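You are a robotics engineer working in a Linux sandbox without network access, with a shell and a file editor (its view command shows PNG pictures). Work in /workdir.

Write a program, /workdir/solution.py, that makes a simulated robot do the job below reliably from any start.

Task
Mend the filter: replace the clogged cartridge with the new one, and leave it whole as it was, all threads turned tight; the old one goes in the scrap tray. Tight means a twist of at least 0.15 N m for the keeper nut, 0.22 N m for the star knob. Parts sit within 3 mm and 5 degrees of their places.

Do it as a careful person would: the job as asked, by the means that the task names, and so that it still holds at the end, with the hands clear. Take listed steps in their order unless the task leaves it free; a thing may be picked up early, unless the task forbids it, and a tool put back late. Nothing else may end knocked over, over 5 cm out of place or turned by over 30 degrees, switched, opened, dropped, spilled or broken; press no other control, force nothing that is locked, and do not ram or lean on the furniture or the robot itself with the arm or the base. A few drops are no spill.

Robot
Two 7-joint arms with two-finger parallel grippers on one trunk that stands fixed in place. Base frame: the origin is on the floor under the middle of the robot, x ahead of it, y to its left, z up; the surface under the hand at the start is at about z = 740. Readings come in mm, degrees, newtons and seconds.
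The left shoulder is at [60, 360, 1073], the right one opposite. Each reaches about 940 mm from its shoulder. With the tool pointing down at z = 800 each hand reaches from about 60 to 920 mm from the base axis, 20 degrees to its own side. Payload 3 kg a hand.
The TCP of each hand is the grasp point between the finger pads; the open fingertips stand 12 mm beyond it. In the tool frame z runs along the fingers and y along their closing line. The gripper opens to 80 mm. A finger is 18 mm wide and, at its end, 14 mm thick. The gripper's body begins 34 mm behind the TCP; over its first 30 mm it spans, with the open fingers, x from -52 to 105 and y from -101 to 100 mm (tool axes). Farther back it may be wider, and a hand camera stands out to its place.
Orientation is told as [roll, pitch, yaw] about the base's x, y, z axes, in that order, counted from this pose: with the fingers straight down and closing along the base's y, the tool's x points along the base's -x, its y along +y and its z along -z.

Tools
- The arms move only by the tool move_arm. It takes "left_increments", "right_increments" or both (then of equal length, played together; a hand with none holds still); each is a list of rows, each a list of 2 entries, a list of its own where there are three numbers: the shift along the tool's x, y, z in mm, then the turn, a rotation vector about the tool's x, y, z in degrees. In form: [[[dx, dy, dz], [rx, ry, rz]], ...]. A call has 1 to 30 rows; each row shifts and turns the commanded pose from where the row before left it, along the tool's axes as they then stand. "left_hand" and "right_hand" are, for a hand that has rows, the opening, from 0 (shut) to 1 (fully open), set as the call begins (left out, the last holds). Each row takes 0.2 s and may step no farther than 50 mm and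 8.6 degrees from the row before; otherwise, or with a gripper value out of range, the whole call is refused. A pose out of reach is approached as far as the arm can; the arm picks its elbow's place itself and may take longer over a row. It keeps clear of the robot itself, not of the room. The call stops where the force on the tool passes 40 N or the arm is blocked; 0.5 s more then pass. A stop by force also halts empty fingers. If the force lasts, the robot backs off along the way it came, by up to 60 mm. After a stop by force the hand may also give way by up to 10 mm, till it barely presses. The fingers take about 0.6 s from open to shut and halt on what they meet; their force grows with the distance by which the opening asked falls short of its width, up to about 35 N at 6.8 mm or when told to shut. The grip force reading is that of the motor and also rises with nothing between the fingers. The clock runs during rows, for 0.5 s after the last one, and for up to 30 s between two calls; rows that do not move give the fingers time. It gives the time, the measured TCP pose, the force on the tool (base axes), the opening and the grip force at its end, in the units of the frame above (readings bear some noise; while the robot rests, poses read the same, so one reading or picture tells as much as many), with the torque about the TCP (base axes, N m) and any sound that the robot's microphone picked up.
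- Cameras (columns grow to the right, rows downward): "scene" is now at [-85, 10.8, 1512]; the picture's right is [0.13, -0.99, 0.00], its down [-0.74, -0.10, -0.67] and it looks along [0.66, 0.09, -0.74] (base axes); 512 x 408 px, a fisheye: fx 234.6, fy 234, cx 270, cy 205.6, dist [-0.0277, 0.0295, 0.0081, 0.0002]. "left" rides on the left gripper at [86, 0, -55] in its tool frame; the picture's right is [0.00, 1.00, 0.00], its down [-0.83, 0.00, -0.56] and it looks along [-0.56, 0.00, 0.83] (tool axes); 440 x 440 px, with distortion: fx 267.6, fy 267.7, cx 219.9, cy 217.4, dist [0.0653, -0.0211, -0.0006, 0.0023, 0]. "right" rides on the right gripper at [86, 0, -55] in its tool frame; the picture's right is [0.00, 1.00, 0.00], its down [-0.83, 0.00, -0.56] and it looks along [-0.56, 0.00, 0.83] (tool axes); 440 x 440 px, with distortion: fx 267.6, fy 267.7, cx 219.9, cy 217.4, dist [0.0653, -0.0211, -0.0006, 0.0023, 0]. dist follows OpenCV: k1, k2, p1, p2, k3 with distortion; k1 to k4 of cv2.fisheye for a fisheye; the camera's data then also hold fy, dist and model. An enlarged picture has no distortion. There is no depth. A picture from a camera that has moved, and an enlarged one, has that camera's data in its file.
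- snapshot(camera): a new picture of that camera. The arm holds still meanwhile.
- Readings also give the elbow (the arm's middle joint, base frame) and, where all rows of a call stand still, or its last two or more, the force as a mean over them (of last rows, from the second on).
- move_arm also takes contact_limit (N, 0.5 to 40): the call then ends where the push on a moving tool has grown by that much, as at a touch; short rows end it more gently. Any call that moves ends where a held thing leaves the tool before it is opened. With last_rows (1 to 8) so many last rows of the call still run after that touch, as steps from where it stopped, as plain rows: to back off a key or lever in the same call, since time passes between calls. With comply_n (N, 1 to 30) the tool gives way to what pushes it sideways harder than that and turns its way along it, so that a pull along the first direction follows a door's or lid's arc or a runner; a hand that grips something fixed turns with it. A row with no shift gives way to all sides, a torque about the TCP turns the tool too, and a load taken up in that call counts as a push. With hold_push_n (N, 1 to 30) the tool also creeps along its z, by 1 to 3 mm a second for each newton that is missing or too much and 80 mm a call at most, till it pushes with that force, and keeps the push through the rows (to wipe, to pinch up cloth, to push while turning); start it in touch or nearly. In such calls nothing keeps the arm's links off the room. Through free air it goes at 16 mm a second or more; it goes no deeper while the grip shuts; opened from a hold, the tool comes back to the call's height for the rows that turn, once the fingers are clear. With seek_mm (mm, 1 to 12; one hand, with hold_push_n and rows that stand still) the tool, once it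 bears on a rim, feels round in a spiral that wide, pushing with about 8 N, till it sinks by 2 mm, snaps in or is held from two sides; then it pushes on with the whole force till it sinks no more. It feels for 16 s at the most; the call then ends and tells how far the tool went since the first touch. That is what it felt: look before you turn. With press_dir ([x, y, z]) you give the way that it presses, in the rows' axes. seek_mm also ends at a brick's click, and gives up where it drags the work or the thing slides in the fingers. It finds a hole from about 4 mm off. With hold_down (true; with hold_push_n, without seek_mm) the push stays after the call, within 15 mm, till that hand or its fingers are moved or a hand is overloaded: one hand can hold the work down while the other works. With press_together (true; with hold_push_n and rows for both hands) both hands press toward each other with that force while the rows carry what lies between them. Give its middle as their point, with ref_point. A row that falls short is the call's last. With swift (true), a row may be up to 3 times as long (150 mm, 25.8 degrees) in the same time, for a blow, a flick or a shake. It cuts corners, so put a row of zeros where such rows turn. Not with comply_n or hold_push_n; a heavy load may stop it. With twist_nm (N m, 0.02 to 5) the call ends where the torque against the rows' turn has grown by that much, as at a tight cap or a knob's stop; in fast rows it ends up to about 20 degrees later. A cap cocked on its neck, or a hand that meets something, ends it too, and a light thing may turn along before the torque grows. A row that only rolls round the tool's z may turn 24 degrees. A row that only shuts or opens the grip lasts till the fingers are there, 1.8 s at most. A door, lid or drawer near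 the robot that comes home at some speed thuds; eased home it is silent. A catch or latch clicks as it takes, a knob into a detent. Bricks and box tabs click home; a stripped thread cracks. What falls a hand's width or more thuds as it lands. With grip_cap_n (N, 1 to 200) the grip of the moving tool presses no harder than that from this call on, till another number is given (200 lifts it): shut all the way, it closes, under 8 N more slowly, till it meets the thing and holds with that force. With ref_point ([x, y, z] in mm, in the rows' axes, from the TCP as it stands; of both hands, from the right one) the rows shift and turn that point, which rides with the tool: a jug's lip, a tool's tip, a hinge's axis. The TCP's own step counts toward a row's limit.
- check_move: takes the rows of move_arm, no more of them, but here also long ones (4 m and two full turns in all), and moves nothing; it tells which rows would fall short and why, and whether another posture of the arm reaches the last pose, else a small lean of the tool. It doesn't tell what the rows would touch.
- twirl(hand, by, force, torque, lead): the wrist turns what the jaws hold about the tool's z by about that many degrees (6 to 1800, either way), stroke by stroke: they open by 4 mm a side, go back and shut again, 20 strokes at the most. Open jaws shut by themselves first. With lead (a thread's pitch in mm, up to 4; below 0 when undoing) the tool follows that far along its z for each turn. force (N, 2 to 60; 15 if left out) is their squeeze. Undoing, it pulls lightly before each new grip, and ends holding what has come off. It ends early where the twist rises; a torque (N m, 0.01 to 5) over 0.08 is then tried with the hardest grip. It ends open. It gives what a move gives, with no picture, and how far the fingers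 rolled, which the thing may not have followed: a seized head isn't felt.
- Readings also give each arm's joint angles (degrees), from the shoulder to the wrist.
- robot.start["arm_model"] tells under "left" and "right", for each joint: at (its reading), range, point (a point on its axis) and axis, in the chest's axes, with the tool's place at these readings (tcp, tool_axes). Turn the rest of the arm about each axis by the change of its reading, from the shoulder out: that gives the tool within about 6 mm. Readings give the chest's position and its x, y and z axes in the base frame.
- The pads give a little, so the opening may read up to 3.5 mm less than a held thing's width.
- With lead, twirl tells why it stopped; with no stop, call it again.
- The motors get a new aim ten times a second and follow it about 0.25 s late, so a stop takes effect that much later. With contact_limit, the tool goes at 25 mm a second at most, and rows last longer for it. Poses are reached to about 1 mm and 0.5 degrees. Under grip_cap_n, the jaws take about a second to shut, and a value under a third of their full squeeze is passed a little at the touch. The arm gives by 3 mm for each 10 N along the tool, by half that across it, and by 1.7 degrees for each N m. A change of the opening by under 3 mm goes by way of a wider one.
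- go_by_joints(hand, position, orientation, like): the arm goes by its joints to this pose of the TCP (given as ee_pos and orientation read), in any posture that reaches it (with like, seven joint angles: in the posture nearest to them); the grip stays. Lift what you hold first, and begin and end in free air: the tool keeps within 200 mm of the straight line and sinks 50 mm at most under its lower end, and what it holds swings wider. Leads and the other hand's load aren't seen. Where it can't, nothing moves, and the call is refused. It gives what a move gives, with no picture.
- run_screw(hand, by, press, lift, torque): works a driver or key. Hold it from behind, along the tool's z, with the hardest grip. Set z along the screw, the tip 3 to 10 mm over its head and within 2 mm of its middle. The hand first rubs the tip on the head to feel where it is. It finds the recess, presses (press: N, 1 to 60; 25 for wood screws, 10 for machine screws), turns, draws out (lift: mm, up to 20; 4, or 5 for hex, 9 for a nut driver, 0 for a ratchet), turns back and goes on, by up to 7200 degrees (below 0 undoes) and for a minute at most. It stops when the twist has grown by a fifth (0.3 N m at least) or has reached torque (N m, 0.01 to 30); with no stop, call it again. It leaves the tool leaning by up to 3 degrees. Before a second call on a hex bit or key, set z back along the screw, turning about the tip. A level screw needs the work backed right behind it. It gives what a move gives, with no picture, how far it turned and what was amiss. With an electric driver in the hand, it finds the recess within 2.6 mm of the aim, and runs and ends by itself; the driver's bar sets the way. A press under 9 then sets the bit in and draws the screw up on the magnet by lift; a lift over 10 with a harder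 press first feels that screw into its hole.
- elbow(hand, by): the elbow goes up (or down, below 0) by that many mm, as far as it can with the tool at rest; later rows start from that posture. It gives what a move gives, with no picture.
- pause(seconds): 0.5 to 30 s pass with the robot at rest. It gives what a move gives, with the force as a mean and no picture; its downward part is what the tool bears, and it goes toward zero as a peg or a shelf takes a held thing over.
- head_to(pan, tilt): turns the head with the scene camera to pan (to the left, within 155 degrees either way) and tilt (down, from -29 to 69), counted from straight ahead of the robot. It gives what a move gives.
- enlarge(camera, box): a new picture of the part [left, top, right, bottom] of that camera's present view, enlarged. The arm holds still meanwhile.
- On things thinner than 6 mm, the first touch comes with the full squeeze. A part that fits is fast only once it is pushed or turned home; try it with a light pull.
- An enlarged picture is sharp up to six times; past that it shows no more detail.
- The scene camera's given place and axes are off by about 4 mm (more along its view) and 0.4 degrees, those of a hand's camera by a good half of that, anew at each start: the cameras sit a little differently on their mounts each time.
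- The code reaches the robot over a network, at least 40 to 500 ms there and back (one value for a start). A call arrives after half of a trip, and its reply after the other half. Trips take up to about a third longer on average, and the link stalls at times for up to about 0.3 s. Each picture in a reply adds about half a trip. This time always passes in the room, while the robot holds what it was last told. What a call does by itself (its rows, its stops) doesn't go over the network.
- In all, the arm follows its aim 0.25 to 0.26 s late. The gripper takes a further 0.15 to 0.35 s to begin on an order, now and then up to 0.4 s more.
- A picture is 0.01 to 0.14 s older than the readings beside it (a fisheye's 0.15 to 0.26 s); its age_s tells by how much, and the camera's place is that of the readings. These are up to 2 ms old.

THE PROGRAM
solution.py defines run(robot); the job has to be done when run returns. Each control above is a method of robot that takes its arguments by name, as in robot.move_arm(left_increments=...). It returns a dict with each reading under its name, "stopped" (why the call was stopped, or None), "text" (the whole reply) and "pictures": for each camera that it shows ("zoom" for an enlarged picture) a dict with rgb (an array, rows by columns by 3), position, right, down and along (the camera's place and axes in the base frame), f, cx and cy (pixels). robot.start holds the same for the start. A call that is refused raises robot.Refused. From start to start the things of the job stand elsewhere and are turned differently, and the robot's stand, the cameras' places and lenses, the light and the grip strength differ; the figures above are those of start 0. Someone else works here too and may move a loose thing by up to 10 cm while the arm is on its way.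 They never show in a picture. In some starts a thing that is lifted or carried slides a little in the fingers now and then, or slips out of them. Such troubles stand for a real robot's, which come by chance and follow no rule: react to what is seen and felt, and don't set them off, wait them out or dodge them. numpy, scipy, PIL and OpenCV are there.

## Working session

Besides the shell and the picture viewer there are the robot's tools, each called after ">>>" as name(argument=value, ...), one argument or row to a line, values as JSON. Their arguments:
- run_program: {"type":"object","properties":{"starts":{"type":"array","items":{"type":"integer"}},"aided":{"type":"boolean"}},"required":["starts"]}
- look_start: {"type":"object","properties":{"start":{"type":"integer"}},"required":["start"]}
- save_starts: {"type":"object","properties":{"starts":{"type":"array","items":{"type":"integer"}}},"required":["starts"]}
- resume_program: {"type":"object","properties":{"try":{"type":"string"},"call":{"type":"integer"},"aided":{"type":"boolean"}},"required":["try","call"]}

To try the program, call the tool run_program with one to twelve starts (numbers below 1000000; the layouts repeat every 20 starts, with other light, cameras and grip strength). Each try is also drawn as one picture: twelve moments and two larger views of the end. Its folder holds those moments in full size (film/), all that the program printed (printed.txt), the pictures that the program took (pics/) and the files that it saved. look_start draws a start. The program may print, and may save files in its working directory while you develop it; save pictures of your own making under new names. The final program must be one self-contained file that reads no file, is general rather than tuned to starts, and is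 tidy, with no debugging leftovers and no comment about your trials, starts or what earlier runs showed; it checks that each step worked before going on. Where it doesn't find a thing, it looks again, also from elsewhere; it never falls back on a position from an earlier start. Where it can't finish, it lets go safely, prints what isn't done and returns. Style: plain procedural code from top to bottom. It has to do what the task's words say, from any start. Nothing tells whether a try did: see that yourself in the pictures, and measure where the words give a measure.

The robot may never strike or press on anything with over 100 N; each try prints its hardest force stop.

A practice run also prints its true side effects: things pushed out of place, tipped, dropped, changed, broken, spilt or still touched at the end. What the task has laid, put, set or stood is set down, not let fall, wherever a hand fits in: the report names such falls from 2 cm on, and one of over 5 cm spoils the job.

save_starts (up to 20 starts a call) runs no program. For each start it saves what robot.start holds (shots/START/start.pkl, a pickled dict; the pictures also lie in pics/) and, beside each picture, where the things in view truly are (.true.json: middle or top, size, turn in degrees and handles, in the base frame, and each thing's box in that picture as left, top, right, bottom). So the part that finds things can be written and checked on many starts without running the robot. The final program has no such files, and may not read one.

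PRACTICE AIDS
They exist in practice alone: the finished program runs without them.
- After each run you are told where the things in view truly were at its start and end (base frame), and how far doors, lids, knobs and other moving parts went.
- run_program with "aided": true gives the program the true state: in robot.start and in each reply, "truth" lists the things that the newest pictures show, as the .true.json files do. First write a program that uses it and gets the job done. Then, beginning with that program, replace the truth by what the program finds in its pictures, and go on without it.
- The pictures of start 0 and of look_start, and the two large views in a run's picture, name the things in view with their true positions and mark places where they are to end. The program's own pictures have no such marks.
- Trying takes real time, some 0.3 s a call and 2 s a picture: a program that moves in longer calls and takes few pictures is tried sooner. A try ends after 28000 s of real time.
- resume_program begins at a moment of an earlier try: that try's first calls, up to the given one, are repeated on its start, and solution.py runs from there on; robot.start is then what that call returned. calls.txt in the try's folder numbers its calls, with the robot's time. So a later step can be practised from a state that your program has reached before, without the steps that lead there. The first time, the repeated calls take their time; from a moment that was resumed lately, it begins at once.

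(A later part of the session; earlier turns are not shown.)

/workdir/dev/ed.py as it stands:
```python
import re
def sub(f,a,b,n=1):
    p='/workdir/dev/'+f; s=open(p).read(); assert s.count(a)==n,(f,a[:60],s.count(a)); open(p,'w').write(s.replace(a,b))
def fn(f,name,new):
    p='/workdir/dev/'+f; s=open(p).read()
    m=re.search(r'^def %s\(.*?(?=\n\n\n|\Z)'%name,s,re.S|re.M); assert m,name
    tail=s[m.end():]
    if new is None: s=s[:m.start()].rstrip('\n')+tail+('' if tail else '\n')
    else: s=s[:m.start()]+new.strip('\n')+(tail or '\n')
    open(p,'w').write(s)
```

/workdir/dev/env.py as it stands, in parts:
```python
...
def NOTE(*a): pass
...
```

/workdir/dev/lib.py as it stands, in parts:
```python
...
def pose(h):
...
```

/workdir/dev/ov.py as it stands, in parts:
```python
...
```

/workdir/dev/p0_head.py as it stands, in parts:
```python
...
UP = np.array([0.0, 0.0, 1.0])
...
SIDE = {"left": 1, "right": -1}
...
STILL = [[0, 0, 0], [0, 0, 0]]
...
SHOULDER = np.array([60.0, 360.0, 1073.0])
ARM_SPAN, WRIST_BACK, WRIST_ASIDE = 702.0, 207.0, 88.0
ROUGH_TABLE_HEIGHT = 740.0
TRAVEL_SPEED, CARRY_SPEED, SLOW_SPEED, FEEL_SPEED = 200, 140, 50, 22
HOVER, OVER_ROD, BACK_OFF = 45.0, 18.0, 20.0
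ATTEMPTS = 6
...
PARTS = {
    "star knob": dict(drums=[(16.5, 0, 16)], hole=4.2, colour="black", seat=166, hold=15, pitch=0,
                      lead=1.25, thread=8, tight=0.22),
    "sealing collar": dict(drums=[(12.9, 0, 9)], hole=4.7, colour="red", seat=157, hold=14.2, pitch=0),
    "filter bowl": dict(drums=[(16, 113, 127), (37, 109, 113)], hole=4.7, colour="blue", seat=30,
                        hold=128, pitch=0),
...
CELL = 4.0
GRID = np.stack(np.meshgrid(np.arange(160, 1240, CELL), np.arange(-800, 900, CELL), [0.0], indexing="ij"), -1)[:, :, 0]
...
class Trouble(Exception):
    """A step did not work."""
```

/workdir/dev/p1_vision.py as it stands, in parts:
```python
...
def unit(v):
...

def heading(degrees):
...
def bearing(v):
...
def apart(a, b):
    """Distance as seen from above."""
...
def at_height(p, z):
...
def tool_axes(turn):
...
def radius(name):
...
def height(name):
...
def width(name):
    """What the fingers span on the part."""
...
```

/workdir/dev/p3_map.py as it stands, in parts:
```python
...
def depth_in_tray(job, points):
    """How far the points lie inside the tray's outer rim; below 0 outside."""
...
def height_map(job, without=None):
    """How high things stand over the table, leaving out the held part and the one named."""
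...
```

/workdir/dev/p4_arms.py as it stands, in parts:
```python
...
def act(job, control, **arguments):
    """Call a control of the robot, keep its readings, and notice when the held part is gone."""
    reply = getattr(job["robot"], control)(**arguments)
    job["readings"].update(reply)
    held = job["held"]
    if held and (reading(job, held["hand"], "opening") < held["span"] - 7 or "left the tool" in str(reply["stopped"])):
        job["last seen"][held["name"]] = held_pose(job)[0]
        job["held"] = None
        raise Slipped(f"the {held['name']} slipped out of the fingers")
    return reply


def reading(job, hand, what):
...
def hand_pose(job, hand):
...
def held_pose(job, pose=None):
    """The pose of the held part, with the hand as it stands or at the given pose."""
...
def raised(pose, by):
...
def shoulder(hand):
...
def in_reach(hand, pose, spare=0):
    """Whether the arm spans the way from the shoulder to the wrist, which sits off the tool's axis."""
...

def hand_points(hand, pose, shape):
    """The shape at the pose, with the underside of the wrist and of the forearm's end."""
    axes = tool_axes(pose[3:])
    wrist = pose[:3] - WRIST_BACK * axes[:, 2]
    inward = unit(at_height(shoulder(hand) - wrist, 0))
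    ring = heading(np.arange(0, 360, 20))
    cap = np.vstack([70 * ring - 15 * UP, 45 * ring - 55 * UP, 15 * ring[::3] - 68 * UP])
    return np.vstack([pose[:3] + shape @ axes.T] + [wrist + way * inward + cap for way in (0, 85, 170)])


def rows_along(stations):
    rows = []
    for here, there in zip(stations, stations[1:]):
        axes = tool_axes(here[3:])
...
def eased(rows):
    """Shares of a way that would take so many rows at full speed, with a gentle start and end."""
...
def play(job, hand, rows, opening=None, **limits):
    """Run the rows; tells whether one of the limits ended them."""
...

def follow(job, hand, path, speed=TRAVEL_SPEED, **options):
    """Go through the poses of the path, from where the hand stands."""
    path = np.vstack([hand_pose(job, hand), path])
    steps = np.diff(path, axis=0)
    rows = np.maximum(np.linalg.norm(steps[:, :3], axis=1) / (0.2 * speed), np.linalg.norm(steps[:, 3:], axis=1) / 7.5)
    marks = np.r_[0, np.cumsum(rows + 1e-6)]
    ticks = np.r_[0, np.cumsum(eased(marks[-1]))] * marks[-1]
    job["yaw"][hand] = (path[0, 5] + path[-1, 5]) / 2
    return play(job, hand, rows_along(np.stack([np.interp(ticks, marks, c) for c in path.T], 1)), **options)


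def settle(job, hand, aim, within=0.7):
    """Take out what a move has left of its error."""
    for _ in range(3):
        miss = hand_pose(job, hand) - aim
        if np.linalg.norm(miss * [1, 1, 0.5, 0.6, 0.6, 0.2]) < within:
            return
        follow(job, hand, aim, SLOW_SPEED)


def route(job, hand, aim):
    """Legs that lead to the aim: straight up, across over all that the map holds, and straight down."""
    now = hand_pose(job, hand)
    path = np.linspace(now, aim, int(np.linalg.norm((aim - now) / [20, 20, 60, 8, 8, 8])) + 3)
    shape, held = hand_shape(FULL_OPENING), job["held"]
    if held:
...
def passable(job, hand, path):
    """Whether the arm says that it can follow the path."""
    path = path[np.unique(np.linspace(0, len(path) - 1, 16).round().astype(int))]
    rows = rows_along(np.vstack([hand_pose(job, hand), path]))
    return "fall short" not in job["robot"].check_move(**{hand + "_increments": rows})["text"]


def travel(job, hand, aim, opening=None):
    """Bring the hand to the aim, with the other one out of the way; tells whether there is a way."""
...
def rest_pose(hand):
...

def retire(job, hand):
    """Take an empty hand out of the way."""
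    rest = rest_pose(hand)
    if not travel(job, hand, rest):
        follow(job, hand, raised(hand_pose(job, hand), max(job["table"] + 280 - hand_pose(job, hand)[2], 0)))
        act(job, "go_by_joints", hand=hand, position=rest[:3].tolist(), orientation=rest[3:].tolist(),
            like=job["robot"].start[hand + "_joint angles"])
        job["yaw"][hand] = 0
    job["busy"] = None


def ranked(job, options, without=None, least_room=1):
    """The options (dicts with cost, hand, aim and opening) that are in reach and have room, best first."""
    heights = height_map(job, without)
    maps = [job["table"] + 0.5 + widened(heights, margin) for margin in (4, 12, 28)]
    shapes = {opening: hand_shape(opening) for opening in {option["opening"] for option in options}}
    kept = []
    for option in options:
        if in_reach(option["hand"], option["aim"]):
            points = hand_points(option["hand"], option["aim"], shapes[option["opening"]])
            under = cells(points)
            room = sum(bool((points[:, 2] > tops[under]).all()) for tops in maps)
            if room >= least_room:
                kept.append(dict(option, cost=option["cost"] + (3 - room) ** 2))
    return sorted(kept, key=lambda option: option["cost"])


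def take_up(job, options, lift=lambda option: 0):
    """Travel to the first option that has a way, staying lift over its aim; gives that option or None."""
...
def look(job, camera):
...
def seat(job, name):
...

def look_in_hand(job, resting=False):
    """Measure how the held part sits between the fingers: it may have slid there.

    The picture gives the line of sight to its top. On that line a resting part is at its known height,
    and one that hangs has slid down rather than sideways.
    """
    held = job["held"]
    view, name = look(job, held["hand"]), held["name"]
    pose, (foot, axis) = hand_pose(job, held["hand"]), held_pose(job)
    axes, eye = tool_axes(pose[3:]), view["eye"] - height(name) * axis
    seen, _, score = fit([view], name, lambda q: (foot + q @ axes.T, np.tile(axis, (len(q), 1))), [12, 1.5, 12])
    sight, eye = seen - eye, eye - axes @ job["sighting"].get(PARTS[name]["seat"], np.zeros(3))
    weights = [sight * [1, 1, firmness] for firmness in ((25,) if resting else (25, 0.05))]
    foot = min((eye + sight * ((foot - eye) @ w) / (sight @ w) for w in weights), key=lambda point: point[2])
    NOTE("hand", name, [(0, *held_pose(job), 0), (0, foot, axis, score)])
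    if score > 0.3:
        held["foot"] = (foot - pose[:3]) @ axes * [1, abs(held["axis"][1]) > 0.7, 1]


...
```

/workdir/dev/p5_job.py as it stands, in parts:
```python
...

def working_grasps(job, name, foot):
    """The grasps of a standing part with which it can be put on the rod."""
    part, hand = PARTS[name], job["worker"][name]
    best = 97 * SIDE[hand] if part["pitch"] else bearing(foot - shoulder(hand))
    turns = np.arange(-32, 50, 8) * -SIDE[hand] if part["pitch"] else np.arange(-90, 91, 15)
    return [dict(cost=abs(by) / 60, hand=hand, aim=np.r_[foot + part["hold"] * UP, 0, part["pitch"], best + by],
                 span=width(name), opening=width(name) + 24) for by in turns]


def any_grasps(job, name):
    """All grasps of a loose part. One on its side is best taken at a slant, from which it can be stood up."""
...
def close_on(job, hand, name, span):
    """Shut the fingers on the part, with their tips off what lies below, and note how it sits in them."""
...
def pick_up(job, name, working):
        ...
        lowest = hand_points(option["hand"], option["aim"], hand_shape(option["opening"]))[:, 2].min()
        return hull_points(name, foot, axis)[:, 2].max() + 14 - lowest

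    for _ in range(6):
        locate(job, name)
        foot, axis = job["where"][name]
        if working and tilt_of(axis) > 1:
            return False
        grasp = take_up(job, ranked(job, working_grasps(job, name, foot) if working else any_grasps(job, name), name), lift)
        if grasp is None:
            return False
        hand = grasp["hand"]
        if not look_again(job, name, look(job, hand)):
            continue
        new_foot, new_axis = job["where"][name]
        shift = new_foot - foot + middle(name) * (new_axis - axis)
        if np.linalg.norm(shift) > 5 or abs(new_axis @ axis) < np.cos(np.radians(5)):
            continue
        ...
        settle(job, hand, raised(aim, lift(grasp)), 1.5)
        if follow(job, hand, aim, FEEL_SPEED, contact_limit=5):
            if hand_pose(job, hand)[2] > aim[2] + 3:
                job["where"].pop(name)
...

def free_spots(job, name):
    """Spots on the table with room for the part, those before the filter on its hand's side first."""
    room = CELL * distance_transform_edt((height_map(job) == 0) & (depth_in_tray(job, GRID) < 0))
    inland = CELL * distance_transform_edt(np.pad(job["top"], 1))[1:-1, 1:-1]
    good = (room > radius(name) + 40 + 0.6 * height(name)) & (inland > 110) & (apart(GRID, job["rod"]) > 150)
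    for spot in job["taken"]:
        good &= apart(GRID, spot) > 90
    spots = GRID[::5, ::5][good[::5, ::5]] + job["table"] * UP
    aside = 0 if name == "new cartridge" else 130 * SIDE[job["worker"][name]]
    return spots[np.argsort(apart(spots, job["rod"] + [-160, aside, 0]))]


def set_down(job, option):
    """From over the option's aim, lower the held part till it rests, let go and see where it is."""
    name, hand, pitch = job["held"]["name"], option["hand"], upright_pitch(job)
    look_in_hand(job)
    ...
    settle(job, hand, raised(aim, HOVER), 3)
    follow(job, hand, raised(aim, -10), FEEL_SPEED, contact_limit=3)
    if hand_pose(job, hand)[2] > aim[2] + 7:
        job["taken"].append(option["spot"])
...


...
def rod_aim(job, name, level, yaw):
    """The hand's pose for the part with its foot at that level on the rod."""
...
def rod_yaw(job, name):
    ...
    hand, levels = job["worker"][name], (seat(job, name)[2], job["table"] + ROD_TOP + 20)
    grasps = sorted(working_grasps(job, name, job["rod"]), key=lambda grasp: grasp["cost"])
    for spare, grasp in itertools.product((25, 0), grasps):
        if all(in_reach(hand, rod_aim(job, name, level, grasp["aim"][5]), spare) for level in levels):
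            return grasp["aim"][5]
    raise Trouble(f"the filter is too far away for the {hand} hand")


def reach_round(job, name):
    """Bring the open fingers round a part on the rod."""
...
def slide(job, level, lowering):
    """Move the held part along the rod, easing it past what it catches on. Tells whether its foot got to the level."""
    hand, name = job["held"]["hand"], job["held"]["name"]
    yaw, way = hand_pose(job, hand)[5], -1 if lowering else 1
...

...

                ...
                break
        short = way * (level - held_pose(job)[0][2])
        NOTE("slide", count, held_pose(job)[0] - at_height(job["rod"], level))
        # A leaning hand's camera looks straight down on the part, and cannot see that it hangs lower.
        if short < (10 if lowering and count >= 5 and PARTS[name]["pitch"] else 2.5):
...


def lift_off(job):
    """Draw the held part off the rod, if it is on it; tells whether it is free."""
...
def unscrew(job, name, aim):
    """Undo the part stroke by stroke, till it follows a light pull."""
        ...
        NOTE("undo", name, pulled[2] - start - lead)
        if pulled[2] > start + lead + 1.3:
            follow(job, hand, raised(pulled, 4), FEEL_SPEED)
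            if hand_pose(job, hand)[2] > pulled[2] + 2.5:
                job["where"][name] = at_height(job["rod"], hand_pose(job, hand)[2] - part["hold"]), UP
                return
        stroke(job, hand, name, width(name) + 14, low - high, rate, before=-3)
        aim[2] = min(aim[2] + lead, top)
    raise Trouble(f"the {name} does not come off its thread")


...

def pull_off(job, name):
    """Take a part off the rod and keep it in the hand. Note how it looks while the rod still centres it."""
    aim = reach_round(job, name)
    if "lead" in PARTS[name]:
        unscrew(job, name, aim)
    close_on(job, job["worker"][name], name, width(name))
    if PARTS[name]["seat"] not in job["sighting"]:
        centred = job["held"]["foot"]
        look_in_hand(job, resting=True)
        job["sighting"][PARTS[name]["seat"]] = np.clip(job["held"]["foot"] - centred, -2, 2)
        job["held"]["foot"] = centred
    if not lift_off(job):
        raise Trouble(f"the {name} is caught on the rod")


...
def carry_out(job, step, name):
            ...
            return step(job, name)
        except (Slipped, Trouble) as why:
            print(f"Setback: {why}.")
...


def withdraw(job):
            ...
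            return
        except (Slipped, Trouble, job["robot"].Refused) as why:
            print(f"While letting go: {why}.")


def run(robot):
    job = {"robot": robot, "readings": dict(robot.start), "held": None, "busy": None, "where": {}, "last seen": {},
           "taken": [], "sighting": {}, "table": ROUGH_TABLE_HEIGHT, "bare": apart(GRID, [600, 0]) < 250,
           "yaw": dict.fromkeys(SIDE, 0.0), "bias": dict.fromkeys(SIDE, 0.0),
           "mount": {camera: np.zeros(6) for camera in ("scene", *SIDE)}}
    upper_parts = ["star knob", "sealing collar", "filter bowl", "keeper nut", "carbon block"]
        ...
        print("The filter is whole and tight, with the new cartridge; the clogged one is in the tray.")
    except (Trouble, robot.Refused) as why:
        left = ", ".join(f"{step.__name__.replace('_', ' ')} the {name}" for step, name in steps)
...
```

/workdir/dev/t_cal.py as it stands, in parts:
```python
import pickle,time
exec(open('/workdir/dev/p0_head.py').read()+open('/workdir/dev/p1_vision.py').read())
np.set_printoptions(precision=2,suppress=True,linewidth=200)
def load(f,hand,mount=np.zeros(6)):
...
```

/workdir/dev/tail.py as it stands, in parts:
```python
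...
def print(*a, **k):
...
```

>>> resume_program(
  try="017_start15",
  call=524,
  aided=true,
)

```text
start 15: the program ran to its end; ended at 1227 s after 1 calls; force stops 0; side effects: rf knob is still touched; picture: runs/018_start15/film.png
truly, at the start (base frame, mm): new cartridge middle [705.0, 145.0, 765.0], turned -46.0 degrees; carbon block middle [685.0, 0.0, 838.0], turned -90.0 degrees; filter bowl middle [685.0, 0.0, 833.0], turned -90.0 degrees; sealing collar middle [685.0, 0.0, 901.0], turned -90.0 degrees; star knob middle [685.0, 0.0, 914.0], turned -90.0 degrees; clogged cartridge middle [685.0, 0.0, 795.0], turned -90.0 degrees; scrap top [700.0, -270.0, 744.0], turned -90.0 degrees
truly, at the end (base frame, mm): new cartridge middle [685.0, 0.0, 795.0], turned -23.0 degrees; carbon block middle [684.0, 0.0, 838.0], turned -90.0 degrees; filter bowl middle [686.0, 1.0, 833.0], turned -107.0 degrees; sealing collar middle [685.0, 1.0, 901.0], turned -94.0 degrees; star knob middle [685.0, 0.0, 921.0], turned -51.0 degrees; clogged cartridge middle [701.0, -286.0, 769.0], turned -83.0 degrees; scrap top [700.0, -270.0, 744.0], turned -90.0 degrees; scrap tray middle [700.0, -270.0, 752.0], turned -90.0 degrees; leaflet middle [892.0, 286.0, 873.0], turned -90.0 degrees
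1222.2 [687.0, 0.2, 934.6]
['time_s: 1226.5', 'left_ee_pos: [685.3, 0.1, 928.1]', 'left_orientation: [0.3, 0.3, -30.3]', 'left_ft_force: [1.0, -0.8, -0.4]', 'left_mean force: [-0.65, 1.04, 4.68]', 'left_wrist_torque: [0.08, 0.01, 0.02]', 'left_opening: 32.8', 'left_finger_force: 43.4', 'left_joint angles: [20.7, 39.9, 12.2, 82.0, -9.4, 59.3, 4.7]', 'left_elbow: [302.2, 250.1, 1264.9]', "left joints allow a turn about the tool's z of: [230.0, -130.0]", 'the left tool went since the first touch: [-1.8, -0.1, -6.5]', 'hardest press of base, trunk or arm so far: 44 N', 'stops so far: 3', 'stopped in row 5 (left hand): it sank and bears again, or is held from two sides; the commanded pose is now the measured one']
```

```bash
cd /workdir; grep " slide 0" runs/017_start11/log.txt | tail -3; grep " slide 0" runs/017_start10/log.txt | tail -4
cat > solution.py <<'E'
import numpy as np
def run(robot):
    S=[[0,0,0],[0,0,0]]
    s=robot.start
    h='left' if s['left_finger_force']>5 else 'right'
    p=np.radians(s[h+'_orientation'][1])
    print(s['time_s'],s[h+'_ee_pos'],s[h+'_orientation'])
    r=robot.move_arm(**{h+'_increments':[S]*5},hold_push_n=6,seek_mm=4,press_dir=[-float(np.sin(p)),0,float(np.cos(p))])
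    print([l for l in r['text'].split('\n') if not l.startswith(('right' if h=='left' else 'left','chest','head',h+'_j',h+'_el',h+' j'))])
E
python3 - <<'E'
exec(open('/workdir/dev/env.py').read())
print(-UP@tool_axes([0,68,-97]))
E
```

```text
# 531 slide 0 [ 0.8  -0.11  6.51]
# 568 slide 0 [-0.29 -0.21 21.1 ]
# 595 slide 0 [ 0.07 -0.19  6.15]
# 369 slide 0 [ 0.43  0.15 53.12]
# 497 slide 0 [ 0.08 -0.08 -0.06]
# 521 slide 0 [ 0.66 -0.37 19.68]
# 557 slide 0 [-0.35  0.08  4.34]
[-0.93  0.    0.37]
```

>>> resume_program(
  try="017_start4",
  call=502,
  aided=true,
)

```text
start 4: the program ran to its end; ended at 1195 s after 1 calls; force stops 0; side effects: rf bowl is still touched; rf seal is still touched; picture: runs/019_start4/film.png
truly, at the start (base frame, mm): new cartridge middle [678.0, 385.0, 765.0], turned -104.0 degrees; carbon block middle [685.0, 100.0, 838.0], turned -90.0 degrees; filter bowl middle [685.0, 100.0, 833.0], turned -90.0 degrees; sealing collar middle [685.0, 100.0, 901.0], turned -90.0 degrees; star knob middle [685.0, 100.0, 914.0], turned -90.0 degrees; clogged cartridge middle [685.0, 100.0, 795.0], turned -90.0 degrees; scrap top [700.0, -170.0, 744.0], turned -90.0 degrees; scrap tray middle [700.0, -170.0, 752.0], turned -90.0 degrees
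truly, at the end (base frame, mm): new cartridge middle [685.0, 99.0, 795.0], turned -105.0 degrees; carbon block middle [685.0, 101.0, 838.0], turned -90.0 degrees; filter bowl middle [686.0, 99.0, 833.0], turned -128.0 degrees; sealing collar middle [685.0, 100.0, 902.0], turned -81.0 degrees; star knob middle [521.0, 238.0, 748.0], turned -59.0 degrees; clogged cartridge middle [704.0, -185.0, 769.0], turned -78.0 degrees; scrap top [700.0, -170.0, 744.0], turned -90.0 degrees; scrap tray middle [700.0, -170.0, 752.0], turned -90.0 degrees; leaflet middle [931.0, 441.0, 873.0], turned -101.0 degrees
1176.1 [684.1, 101.0, 918.9] [0.0, -0.2, -23.0]
['time_s: 1195.3', 'left_ee_pos: [684.9, 99.7, 909.5]', 'left_orientation: [0.4, -0.1, -22.4]', 'left_ft_force: [-1.3, 2.6, 7.5]', 'left_mean force: [0.09, -0.61, 4.99]', 'left_wrist_torque: [0.0, 0.05, 0.0]', 'left_opening: 25.2', 'left_finger_force: 42.9', 'the left tool went since the first touch: [0.8, -1.3, -0.1]']
```

```bash
cd /workdir && cat > /tmp/r.py <<'E'
import re,glob
for f in sorted(glob.glob('/workdir/runs/01[67]*/log.txt')):
    o=[]
    for l in open(f):
        m=re.match(r'(\d+) [\d.]+ travel<retire\S* ([lr]) (\[.*?\]) (\[.*?\]) .* J (\[.*?\])',l)
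        if m and eval(m.group(3))[2]>1120 and abs(eval(m.group(3))[1])>440: q=eval(m.group(5)); o.append('%s%d/%d'%(m.group(2),q[0],q[2]))
    print(f[14:-8],*o)
E
python3 /tmp/r.py
cat > solution.py <<'E'
def run(robot):
    for like in ([104,51,-133,138,35,83,-46],[0,-32,0,140,0,70,0],[-70,-45,60,140,30,70,0],[0,-32,0,140,0,70,0]):
        try:
            r=robot.go_by_joints(hand='right',position=[430,-450,1133],orientation=[0,0,0],like=like)
            print([l for l in r['text'].split('\n') if not l.startswith(('left','chest','head','right_f','right_w','right_op'))])
        except robot.Refused as e: print('refused',e)
E
```

```text
016_start0 r-31/15 r-31/15 l1/-12 r-13/0 l15/-24 r7/-17 l4/-15
016_start11 r0/-12 l-38/20
016_start13 r-24/10 r-25/9 l-38/20
016_start19 l-40/23 l-41/23 r-11/-1 l-29/13 r-10/-2 l-26/10 r5/-16 l-26/10 r16/-25 l-27/11 r18/-27 l-27/11 r18/-26 l-79/48 r-32/15 l-69/43
016_start3 r-38/20 r-38/20 l1/-13 r-13/0 l11/-20 r7/-17 l10/-20 r8/-18 l13/-22 r25/-31 l13/-22 r38/-41 l13/-22 r38/-42 l15/-24 r39/-41 l15/-24 r-99/52 l15/-24 r-89/52 l16/-25 r-99/52 l16/-25 r-90/52 l18/-27 r-84/50 l18/-27 r-84/50 l19/-28
016_start5 r-24/9 l-7/-5 r0/-12 l-7/-5 r0/-11 l-30/15 r9/-19 l-30/14 r9/-19 l-32/15 r34/-38 l-33/16 r36/-39 l-33/16 r43/-44 l-33/16 r46/-46 l-32/15 r55/-50 l-31/14 r33/-37 l-31/14 r41/-42 l-29/13 r43/-44 l-29/13 r124/-145
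016_start7 r-1/-10 l-7/-5 r-13/0 l4/-15 r2/-13 l4/-15 r0/-12 l-10/-2 r2/-13 l-10/-2 r2/-13 l-9/-3 r1/-12 l-10/-2 r-5/-6 l8/-18
016_start8 r-39/22 r-40/22 l-8/-4 r-11/-2 l6/-17 r-6/-6 l7/-18
017_start1 r-37/20 r-38/20 l0/-12 r-14/0 l1/-12 r104/-133 l0/-10 r106/-134 l2/-13 r106/-134 l1/-13 r105/-133 l2/-14 r115/-139 l5/-16
017_start10 r-41/24 r-43/24 l-7/-4 r-13/0 l-2/-9 r-28/12 l-3/-8 r-8/-4 l0/-12
017_start11 r7/-17 l13/-22 r10/-20 l10/-19
017_start12 r-36/19 r-36/19 l-7/-5 r-13/0 l2/-14 r-8/-5 l6/-17
017_start13 r-24/10 r-25/9 l-9/-3 r0/-11 l3/-14
017_start14 r-31/16 r-32/15 l-3/-8 r-6/-6 l2/-13
017_start15 r-36/19 r-37/19 l-5/-7 r-7/-5 l1/-13
017_start2 r-31/16 r-33/17 l-5/-6 r-12/-1 l10/-20 r-5/-7 l9/-19
017_start3 r-36/19 r-38/20 l2/-13 r-12/-1 l11/-21 r-7/-5 l9/-19
017_start4 r-28/13 r-29/13 l-7/-5 r-5/-6 l8/-18 r0/-11 l5/-15
017_start5 r-23/8 l-8/-4 r20/-28 l0/-11
017_start6 r-31/15 r-33/16 l-8/-4 r-8/-4 l0/-11
```

>>> resume_program(
  try="017_start1",
  call=2,
  aided=true,
)

```text
start 1: the program ran to its end; ended at 21 s after 4 calls; force stops 0; side effects: none; picture: runs/020_start1/film.png
truly, at the start (base frame, mm): new cartridge middle [714.0, 367.0, 765.0], turned 49.0 degrees; carbon block middle [685.0, 50.0, 838.0], turned -90.0 degrees; filter bowl middle [685.0, 50.0, 833.0], turned -90.0 degrees; sealing collar middle [685.0, 50.0, 901.0], turned -90.0 degrees; star knob middle [685.0, 50.0, 914.0], turned -90.0 degrees; clogged cartridge middle [685.0, 50.0, 795.0], turned -90.0 degrees; scrap top [700.0, -220.0, 744.0], turned -90.0 degrees; scrap tray middle [700.0, -220.0, 752.0], turned -90.0 degrees
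truly, at the end (base frame, mm): new cartridge middle [714.0, 367.0, 765.0], turned 49.0 degrees; carbon block middle [685.0, 50.0, 838.0], turned -90.0 degrees; filter bowl middle [685.0, 50.0, 833.0], turned -90.0 degrees; sealing collar middle [685.0, 50.0, 901.0], turned -90.0 degrees; star knob middle [685.0, 50.0, 914.0], turned -90.0 degrees; clogged cartridge middle [685.0, 50.0, 795.0], turned -90.0 degrees; scrap top [700.0, -220.0, 744.0], turned -90.0 degrees
['time_s: 11.0', 'right_ee_pos: [429.7, -450.2, 1133.1]', 'right_orientation: [0.0, 0.0, 0.0]', 'right_joint angles: [103.4, 52.5, -132.5, 138.0, 36.0, 84.6, -47.0]', 'right_elbow: [69.7, -134.6, 1305.8]']
['time_s: 16.1', 'right_ee_pos: [429.5, -450.0, 1133.0]', 'right_orientation: [0.2, -0.1, 0.2]', 'right_joint angles: [-4.6, -32.4, -7.8, 140.7, -4.2, 71.4, -10.0]', 'right_elbow: [-41.8, -363.4, 1382.8]']
['time_s: 18.6', 'right_ee_pos: [430.4, -450.6, 1133.0]', 'right_orientation: [0.2, -0.2, 0.0]', 'right_joint angles: [-53.5, -38.8, 32.5, 139.8, 20.6, 75.2, -32.5]', 'right_elbow: [11.1, -217.4, 1365.7]']
['time_s: 21.1', 'right_ee_pos: [430.0, -449.5, 1132.6]', 'right_orientation: [0.1, 0.0, 0.2]', 'right_joint angles: [-4.5, -32.3, -7.8, 140.7, -4.3, 71.5, -9.9]', 'right_elbow: [-40.9, -364.0, 1383.6]']
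```

```bash
cd /workdir && cat > /tmp/e1.py <<'E'
exec(open('/workdir/dev/ed.py').read())
sub('p0_head.py','''ARM_SPAN, WRIST_BACK, WRIST_ASIDE = 702.0, 207.0, 88.0
''','''ARM_SPAN, WRIST_BACK, WRIST_ASIDE = 702.0, 207.0, 88.0
REST_POSTURE = [0, -32, 0, 140, 0, 70, 0]
FARTHEST_ACROSS = 230.0
''')
sub('p0_head.py','TRAVEL_SPEED, CARRY_SPEED, SLOW_SPEED, FEEL_SPEED = 200, 140, 50, 22','TRAVEL_SPEED, CARRY_SPEED, SLOW_SPEED, FEEL_SPEED, CREEP_SPEED = 200, 140, 50, 22, 8')
fn('p4_arms.py','hand_points','''
def hand_points(hand, pose, shape):
    """The shape at the pose, with the underside of the wrist and of the forearm, whose end bulges to one side."""
    axes = tool_axes(pose[3:])
    wrist = pose[:3] - WRIST_BACK * axes[:, 2]
    halfway = (shoulder(hand) - wrist) / 2
    hinge = unit(np.cross(axes[:, 2], halfway + np.sqrt(max(400 ** 2 - halfway @ halfway, 100 ** 2)) * UP))
    balls = [way * unit(at_height(halfway, 0)) for way in (0, 85, 170)]
    balls.append(WRIST_ASIDE * np.cross(hinge, axes[:, 2]) + 80 * hinge)
    ring = heading(np.arange(0, 360, 20))
    cap = np.vstack([70 * ring - 15 * UP, 58 * ring - 42 * UP, 40 * ring - 58 * UP, 18 * ring[::3] - 68 * UP])
    return np.vstack([pose[:3] + shape @ axes.T] + [wrist + ball + cap for ball in balls])
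''')
fn('p4_arms.py','follow','''
def follow(job, hand, path, speed=TRAVEL_SPEED, **options):
    """Go through the poses of the path, from where the hand stands."""
    path = np.vstack([hand_pose(job, hand), path])
    steps = np.diff(path, axis=0)
    rows = np.maximum(np.linalg.norm(steps[:, :3], axis=1) / (0.2 * speed), np.linalg.norm(steps[:, 3:], axis=1) / 7.5)
    marks = np.r_[0, np.cumsum(rows + 1e-6)]
    ticks = np.r_[0, np.cumsum(eased(marks[-1]))] * marks[-1]
    job["yaw"][hand] = (path[0, 5] + path[-1, 5]) / 2
    return play(job, hand, rows_along(np.stack([np.interp(ticks, marks, c) for c in path.T], 1)), **options)


def feel_down(job, hand, aim, limit, beyond=0):
    """Sink to the aim, and on by beyond, creeping at the end; tells whether the hand or its load touched."""
    start = hand_pose(job, hand)
    for by, speed in ((6, FEEL_SPEED), (-beyond, CREEP_SPEED)):
        touched = follow(job, hand, raised(aim, by), speed, contact_limit=limit)
        if "leant on" in job["readings"]["text"]:
            job["shunned"].append(aim)
            follow(job, hand, start, SLOW_SPEED)
            raise Trouble(f"the {hand} arm touched something")
        if touched:
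            return True
    return False
''')
fn('p4_arms.py','retire','''
def retire(job, hand):
    """Take an empty hand out of the way, and bring its arm back to an easy posture."""
    rest = rest_pose(hand)
    if not travel(job, hand, rest):
        follow(job, hand, raised(hand_pose(job, hand), max(job["table"] + 280 - hand_pose(job, hand)[2], 0)))
    act(job, "go_by_joints", hand=hand, position=rest[:3].tolist(), orientation=rest[3:].tolist(), like=REST_POSTURE)
    job["yaw"][hand], job["busy"] = 0.0, None
''')
sub('p4_arms.py','''    reply = getattr(job["robot"], control)(**arguments)
    job["readings"].update(reply)
''','''    try:
        reply = getattr(job["robot"], control)(**arguments)
    except job["robot"].Refused as why:
        raise Trouble(f"{control} was refused: {why}") from why
    job["readings"].update(reply)
''')
sub('p4_arms.py','''        if in_reach(option["hand"], option["aim"]):
''','''        shunned = any((abs(option["aim"] - aim) < [60, 60, 60, 15, 15, 40]).all() for aim in job["shunned"])
        if in_reach(option["hand"], option["aim"]) and not shunned:
''')
fn('p4_arms.py','look_in_hand','''
def seen_shift(job, hand, name, foot, axis, resting):
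    """How far from the given foot the hand's camera shows a part between its fingers, in tool axes.

    The picture gives the line of sight to its top. On that line a resting part is at its known height,
    and one that hangs has slid down rather than sideways.
    """
    view, axes = look(job, hand), tool_axes(hand_pose(job, hand)[3:])
    eye = view["eye"] - height(name) * axis
    seen, _, score = fit([view], name, lambda q: (foot + q @ axes.T, np.tile(axis, (len(q), 1))), [12, 1.5, 12])
    sight, eye = seen - eye, eye - axes @ job["sighting"].get((hand, PARTS[name]["pitch"]), np.zeros(3))
    weights = [sight * [1, 1, firmness] for firmness in ((25,) if resting else (25, 0.05))]
    seen = min((eye + sight * ((foot - eye) @ w) / (sight @ w) for w in weights), key=lambda point: point[2])
    NOTE("hand", name, [(0, foot, axis, 0), (0, seen, axis, score)])
    return (seen - foot) @ axes * (score > 0.3)


def look_in_hand(job, resting=False):
    """Measure how the held part sits between the fingers: it may have slid there."""
    held = job["held"]
    shift = seen_shift(job, held["hand"], held["name"], *held_pose(job), resting)
    held["foot"] = (held["foot"] + shift) * [1, abs(held["axis"][1]) > 0.7, 1]
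''')
fn('p5_job.py','working_grasps','''
def working_yaws(job, name, place):
    """(cost, yaw) for the part's own hand at that place, best first."""
    hand, leaning = job["worker"][name], PARTS[name]["pitch"] > 0
    best = 97 * SIDE[hand] if leaning else bearing(place - shoulder(hand))
    turns = np.arange(-32, 50, 8) * -SIDE[hand] if leaning else np.arange(-90, 91, 15)
    return [(abs(by) / 60, best + by) for by in sorted(turns, key=abs)]


def working_grasps(job, name, foot):
    """The grasps of a standing part with which it can be put on the rod."""
    part, hand = PARTS[name], job["worker"][name]
    if -SIDE[hand] * foot[1] > FARTHEST_ACROSS:
        return []
    return [dict(cost=cost, hand=hand, aim=np.r_[foot + part["hold"] * UP, 0, part["pitch"], yaw],
                 span=width(name), opening=width(name) + 24) for cost, yaw in working_yaws(job, name, foot)]
''')
sub('p5_job.py','''        grasp = take_up(job, ranked(job, working_grasps(job, name, foot) if working else any_grasps(job, name), name), lift)
''','''        grasps = working_grasps(job, name, foot) if working else any_grasps(job, name)
        grasp = take_up(job, ranked(job, grasps, name, 3 if working and PARTS[name]["pitch"] else 1), lift)
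''')
sub('p5_job.py','''        if follow(job, hand, aim, FEEL_SPEED, contact_limit=5):
''','''        if feel_down(job, hand, aim, 5):
''')
sub('p5_job.py','''    follow(job, hand, raised(aim, -10), FEEL_SPEED, contact_limit=3)
''','''    feel_down(job, hand, aim, 3, beyond=10)
''')
fn('p5_job.py','free_spots','''
def free_spots(job, name):
    """Spots with room for the part, best first: the new cartridge before the filter, the others beside that lane."""
    room = CELL * distance_transform_edt((height_map(job) == 0) & (depth_in_tray(job, GRID) < 0))
    inland = CELL * distance_transform_edt(np.pad(job["top"], 1))[1:-1, 1:-1]
    good = (room > radius(name) + 40 + 0.6 * height(name)) & (inland > 110) & (apart(GRID, job["rod"]) > 150)
    for spot in job["taken"]:
        good &= apart(GRID, spot) > 90
    spots, side = GRID[::5, ::5][good[::5, ::5]] + job["table"] * UP, SIDE[job["worker"][name]]
    if name == "new cartridge":
        return spots[np.argsort(apart(spots, job["rod"] - [175, 0, 0]))]
    aside = 125 + radius(name)
    astray = side * (spots - job["rod"])[:, 1] < aside
    return spots[np.argsort(apart(spots, job["rod"] + [-160, side * aside, 0]) + 300 * astray)]
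''')
sub('p5_job.py','''    grasps = sorted(working_grasps(job, name, job["rod"]), key=lambda grasp: grasp["cost"])
    for spare, grasp in itertools.product((25, 0), grasps):
        if all(in_reach(hand, rod_aim(job, name, level, grasp["aim"][5]), spare) for level in levels):
            return grasp["aim"][5]
''','''    for spare, (_, yaw) in itertools.product((25, 0), working_yaws(job, name, job["rod"])):
        if all(in_reach(hand, rod_aim(job, name, level, yaw), spare) for level in levels):
            return yaw
''')
sub('p5_job.py','''        short = way * (level - held_pose(job)[0][2])
        NOTE("slide", count, held_pose(job)[0] - at_height(job["rod"], level))
''','''        if lowering and count % 3 == 1 and held_pose(job)[0][2] > max(start - 4.5, level + 2.5):
            down = -UP @ tool_axes(hand_pose(job, hand)[3:])
            play(job, hand, [STILL] * 5, hold_push_n=6, seek_mm=4, press_dir=down.tolist())
        short = way * (level - held_pose(job)[0][2])
        NOTE("slide", count, held_pose(job)[0] - at_height(job["rod"], level))
''')
sub('p5_job.py','''    """Move the held part along the rod, easing it past what it catches on. Tells whether its foot got to the level."""
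''','''    """Move the held part along the rod; tells whether its foot got to the level.

    Where it catches, it is tried again a little aside; where it stays caught, the hand feels round for the way down.
    """
''')
sub('p5_job.py','''        if pulled[2] > start + lead + 1.3:
            follow(job, hand, raised(pulled, 4), FEEL_SPEED)
            if hand_pose(job, hand)[2] > pulled[2] + 2.5:
''','''        if pulled[2] > start + lead + 1 or reading(job, hand, "ft_force")[2] > -1.5:
            follow(job, hand, raised(pulled, 5), FEEL_SPEED)
            if hand_pose(job, hand)[2] > pulled[2] + 2 and reading(job, hand, "ft_force")[2] > -6:
''')
sub('p5_job.py','''        aim[2] = min(aim[2] + lead, top)
''','''        aim[2] = min(aim[2] + lead, top)
        job["where"][name] = at_height(job["rod"], aim[2] - part["hold"]), UP
''')
fn('p5_job.py','pull_off','''
def pull_off(job, name):
    """Take a part off the rod and keep it in the hand. First note how the camera sees one that the rod centres."""
    part, hand, aim = PARTS[name], job["worker"][name], reach_round(job, name)
    if (hand, part["pitch"]) not in job["sighting"]:
        shift = seen_shift(job, hand, name, seat(job, name), UP, resting=True)
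        job["sighting"][hand, part["pitch"]] = np.clip(shift, -1.5, 1.5) * [1, 0, 1]
    if "lead" in part:
        unscrew(job, name, aim)
    close_on(job, hand, name, width(name))
    if not lift_off(job):
        raise Trouble(f"the {name} is caught on the rod")
''')
sub('p5_job.py','''"taken": [], "sighting": {}, "table": ROUGH_TABLE_HEIGHT, "bare": apart(GRID, [600, 0]) < 250,
           "yaw": dict.fromkeys(SIDE, 0.0), "bias": dict.fromkeys(SIDE, 0.0),
''','''"taken": [], "shunned": [], "sighting": {}, "table": ROUGH_TABLE_HEIGHT,
           "bare": apart(GRID, [600, 0]) < 250, "yaw": dict.fromkeys(SIDE, 0.0), "bias": dict.fromkeys(SIDE, 0.0),
''')
E
python3 /tmp/e1.py && cat > dev/t_plan.py <<'E'
# offline: where would parts be parked, and is the new cartridge taken directly?
exec(open('/workdir/dev/env.py').read())
for run in sys.argv[1:]:
    fs=sorted(glob.glob(f'/workdir/runs/{run}/job*.pkl')); j=pickle.load(open(fs[1],'rb')); j['shunned']=[]; j.setdefault('taken',[])
    out=[]; t=time.time()
    def spot_for(name):
        return next(s for s in free_spots(j,name) if len(ranked(j,working_grasps(j,name,s),least_room=3))>2)
    for name in ["star knob","sealing collar","filter bowl","keeper nut","carbon block"]:
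        j['where'].pop(name); s=spot_for(name); j['where'][name]=(s,UP); out.append((name.split()[1],tuple((s-j['rod'])[:2].round().astype(int).tolist())))
    j['where'].pop('clogged cartridge'); n='new cartridge'; f=j['where'][n][0]
    d=ranked(j,working_grasps(j,n,f),n,3); j['where'].pop(n); s=spot_for(n)
    print(run,j['rod'][:2].round(),(f-j['rod'])[:2].round(),*['%s%s'%o for o in out],'direct',[int(g['aim'][5]) for g in d[:3]],'relay',(s-j['rod'])[:2].round(),[len(ranked(j,working_grasps(j,k,j['where'][k][0]),k,3)) for k in ('keeper nut','carbon block')])
E
python3 dev/t_plan.py 017_start{1,2,3,4,5,6,10,11,12,13,14,15} 016_start{0,7,8,19}
```

```text
017_start1 [685.  51.] [ 28. 317.] knob(-165, 149) collar(-85, 149) bowl(-265, 289) nut(-165, -151) block(-205, -251) direct [] relay [-165.    9.] [0, 11]
017_start2 [685.  50.] [26. 99.] knob(-165, 150) collar(-85, 150) bowl(-265, 290) nut(-165, -150) block(-205, -250) direct [] relay [-185.   10.] [0, 11]
017_start3 [685.  -0.] [ 59. 146.] knob(-165, 160) collar(-85, 140) bowl(-265, 300) nut(-165, -160) block(-265, -200) direct [] relay [-185.    0.] [1, 11]
017_start4 [685. 101.] [ -7. 284.] knob(-165, 159) collar(-85, 139) bowl(-265, 299) nut(-165, -161) block(-265, -201) direct [] relay [-165.   -1.] [1, 11]
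017_start5 [636. 150.] [-123.   65.] knob(-156, 170) collar(-236, 150) bowl(-16, 270) nut(-156, -150) block(-256, -190) direct [] relay [-176.   10.] [1, 11]
017_start6 [635.  50.] [-10. 186.] knob(-155, 150) collar(-235, 150) bowl(-155, 330) nut(-155, -150) block(-255, -190) direct [] relay [-175.  -10.] [1, 11]
017_start10 [635.  51.] [ 48. 317.] knob(-155, 149) collar(-235, 149) bowl(-155, 329) nut(-155, -151) block(-255, -191) direct [] relay [-175.    9.] [1, 11]
017_start11 [734. 100.] [-144.  163.] knob(-254, 160) collar(-234, 240) bowl(-94, 340) nut(-154, -160) block(-254, -200) direct [] relay [-174.    0.] [1, 11]
017_start12 [685.   1.] [-45.  88.] knob(-165, 159) collar(-245, 139) bowl(-65, 299) nut(-165, -161) block(-265, -201) direct [] relay [-185.   -1.] [1, 11]
017_start13 [685. 100.] [-125.  -32.] knob(-165, 160) collar(-85, 140) bowl(-265, 300) nut(-165, -160) block(-265, -200) direct [] relay [-165.    0.] [1, 11]
017_start14 [685.  51.] [-200.   70.] knob(-145, 169) collar(-225, 189) bowl(-45, 309) nut(-165, -151) block(-205, -251) direct [-97, -105, -89] relay [-185.    9.] [0, 11]
017_start15 [685.   1.] [ 20. 144.] knob(-165, 159) collar(-85, 159) bowl(-265, 299) nut(-165, -161) block(-265, -201) direct [] relay [-165.   -1.] [1, 11]
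016_start0 [685.  -0.] [-30. 234.] knob(-165, 160) collar(-245, 140) bowl(-245, 320) nut(-165, -160) block(-265, -200) direct [] relay [-185.    0.] [1, 11]
016_start7 [735.  50.] [ 77. 125.] knob(-155, 150) collar(-235, 150) bowl(-55, 290) nut(-155, -150) block(-255, -190) direct [] relay [-175.   10.] [1, 11]
016_start8 [635.  50.] [156.  96.] knob(-155, 150) collar(-235, 150) bowl(-55, 290) nut(-155, -150) block(-255, -190) direct [] relay [-175.   10.] [1, 11]
016_start19 [635. -50.] [-89. 247.] knob(-155, 150) collar(-235, 150) bowl(-255, 330) nut(-155, -150) block(-255, -190) direct [] relay [-175.   10.] [1, 11]
```

```bash
cd /workdir && cat > /tmp/t2.py <<'E'
exec(open('/workdir/dev/env.py').read())
for run in ('017_start15','017_start6'):
    fs=sorted(glob.glob(f'/workdir/runs/{run}/job*.pkl')); j=pickle.load(open(fs[1],'rb')); j['shunned']=[]; j['where']={}
    print(run,j['rod'], 'cols dy', list(range(-120,241,30)))
    for dx in range(-200,121,40):
        print('%5d'%dx,' '.join('%d/%d/%d'%tuple(min(9,len(ranked(j,working_grasps(j,'new cartridge',j['rod']+[dx,dy,0]),None,r))) for r in (1,2,3)) for dy in range(-120,241,30)))
E
python3 /tmp/t2.py
```

```text
017_start15 [685.22   0.6  740.53] cols dy [-120, -90, -60, -30, 0, 30, 60, 90, 120, 150, 180, 210, 240]
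 -200 9/9/9 9/9/9 9/9/9 9/9/9 9/9/9 9/9/9 9/9/9 9/9/9 9/9/9 9/9/9 9/9/9 9/9/9 0/0/0
 -160 9/9/9 9/9/9 9/9/8 9/8/6 9/7/5 9/7/4 9/9/3 9/9/6 9/9/8 9/8/8 9/8/7 9/8/8 0/0/0
 -120 9/9/5 9/9/9 9/8/7 7/6/2 5/4/0 3/3/0 3/2/0 5/1/0 8/7/0 7/7/6 7/7/6 7/7/6 0/0/0
  -80 8/6/1 9/9/5 6/4/2 2/1/0 0/0/0 0/0/0 0/0/0 0/0/0 2/0/0 6/5/0 6/5/5 5/5/5 0/0/0
  -40 5/3/0 9/8/2 5/3/0 0/0/0 0/0/0 0/0/0 0/0/0 0/0/0 0/0/0 3/1/0 4/4/2 4/4/3 0/0/0
    0 1/0/0 9/9/0 5/1/0 0/0/0 0/0/0 0/0/0 0/0/0 0/0/0 0/0/0 1/0/0 2/1/0 3/2/1 0/0/0
   40 0/0/0 8/6/0 4/0/0 0/0/0 0/0/0 0/0/0 0/0/0 0/0/0 0/0/0 0/0/0 1/0/0 0/0/0 0/0/0
   80 0/0/0 7/7/0 3/1/0 0/0/0 0/0/0 0/0/0 0/0/0 0/0/0 0/0/0 0/0/0 0/0/0 0/0/0 0/0/0
  120 4/2/1 6/5/4 4/2/0 0/0/0 0/0/0 0/0/0 0/0/0 0/0/0 0/0/0 0/0/0 0/0/0 0/0/0 0/0/0
017_start6 [635.05  49.62 740.54] cols dy [-120, -90, -60, -30, 0, 30, 60, 90, 120, 150, 180, 210, 240]
 -200 9/9/9 9/9/9 9/9/9 9/9/9 9/9/9 9/9/9 9/9/9 9/9/9 9/9/9 9/9/9 9/9/9 0/0/0 0/0/0
 -160 9/9/9 9/9/9 9/9/8 9/9/7 9/8/5 9/8/4 9/9/3 9/9/6 9/9/8 9/8/8 8/8/7 0/0/0 0/0/0
 -120 9/9/5 9/9/9 9/8/7 7/6/3 5/4/1 3/3/0 3/1/0 5/1/0 8/8/0 7/7/5 7/7/6 0/0/0 0/0/0
  -80 7/6/1 9/9/4 7/5/2 2/1/0 0/0/0 0/0/0 0/0/0 0/0/0 2/0/0 6/6/0 6/5/5 0/0/0 0/0/0
  -40 4/3/0 9/8/1 5/3/0 0/0/0 0/0/0 0/0/0 0/0/0 0/0/0 0/0/0 5/2/0 4/4/0 0/0/0 0/0/0
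    0 1/0/0 9/9/0 5/1/0 0/0/0 0/0/0 0/0/0 0/0/0 0/0/0 0/0/0 1/0/0 1/0/0 0/0/0 0/0/0
   40 1/0/0 9/7/0 2/0/0 0/0/0 0/0/0 0/0/0 0/0/0 0/0/0 0/0/0 0/0/0 0/0/0 0/0/0 0/0/0
   80 2/2/0 9/9/0 5/1/0 0/0/0 0/0/0 0/0/0 0/0/0 0/0/0 0/0/0 0/0/0 0/0/0 0/0/0 0/0/0
  120 5/4/2 7/7/2 5/1/0 0/0/0 0/0/0 0/0/0 0/0/0 0/0/0 0/0/0 0/0/0 0/0/0 0/0/0 0/0/0
```

```bash
cd /workdir && cat > /tmp/e2.py <<'E'
exec(open('/workdir/dev/ed.py').read())
sub('p5_job.py','''    """The grasps of a standing part with which it can be put on the rod."""
    part, hand = PARTS[name], job["worker"][name]
    if -SIDE[hand] * foot[1] > FARTHEST_ACROSS:
        return []
''','''    """The grasps of a standing part with which it can be put on the rod. A leaning hand never reaches past the rod."""
    part, hand, offset = PARTS[name], job["worker"][name], foot - job["rod"]
    if -SIDE[hand] * foot[1] > FARTHEST_ACROSS or (part["pitch"] and SIDE[hand] * offset[1] < 0 and offset[0] > -110):
        return []
''')
sub('p5_job.py','3 if working and PARTS[name]["pitch"] else 1','2 if working and PARTS[name]["pitch"] else 1')
sub('p5_job.py','except (Slipped, Trouble, job["robot"].Refused) as why:','except (Slipped, Trouble) as why:')
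sub('p5_job.py','except (Trouble, robot.Refused) as why:','except Trouble as why:')
sub('p4_arms.py','''    return "fall short" not in job["robot"].check_move(**{hand + "_increments": rows})["text"]''','''    return "fall short" not in act(job, "check_move", **{hand + "_increments": rows})["text"]''')
E
python3 /tmp/e2.py; grep "PRINT\| step " runs/017_start4/log.txt | sed -n 8,11p | cut -c1-140; grep "PRINT" runs/017_start11/log.txt runs/017_start14/log.txt | cut -c1-140; cat dev/build.py
```

```text
# 238 step scrap clogged cartridge t 597.7
# 245 PRINT Setback: the clogged cartridge slipped out of the fingers.
# 270 step put_on new cartridge t 655.1
# 319 step put_on carbon block t 732.8
runs/017_start11/log.txt:# 88 PRINT Setback: the star knob slipped out of the fingers.
runs/017_start11/log.txt:# 124 PRINT Setback: the filter bowl slipped out of the fingers.
runs/017_start11/log.txt:# 504 PRINT The keeper nut is tight: 0.39 N m.
runs/017_start11/log.txt:# 686 PRINT The star knob is tight: 0.38 N m.
runs/017_start11/log.txt:# 691 PRINT The filter is whole and tight, with the new cartridge; the clogged one is in the tray.
runs/017_start14/log.txt:# 112 PRINT Setback: the star knob slipped out of the fingers.
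runs/017_start14/log.txt:# 487 PRINT The keeper nut is tight: 0.34 N m.
runs/017_start14/log.txt:# 655 PRINT The star knob is tight: 0.44 N m.
runs/017_start14/log.txt:# 660 PRINT The filter is whole and tight, with the new cartridge; the clogged one is in the tray.
import glob,sys,re
s=''.join(open(f).read() for f in sorted(glob.glob('/workdir/dev/p[0-9]_*.py')))
if len(sys.argv)>1:
    s+=open('/workdir/dev/tail.py').read()+''.join(open(f).read() for f in sys.argv[2:])
else:
    s=''.join(l for l in s.splitlines(True) if not l.strip().startswith('NOTE('))
open('/workdir/solution.py','w').write(s); compile(s,'s','exec'); print(len(s.splitlines()),'lines')
```

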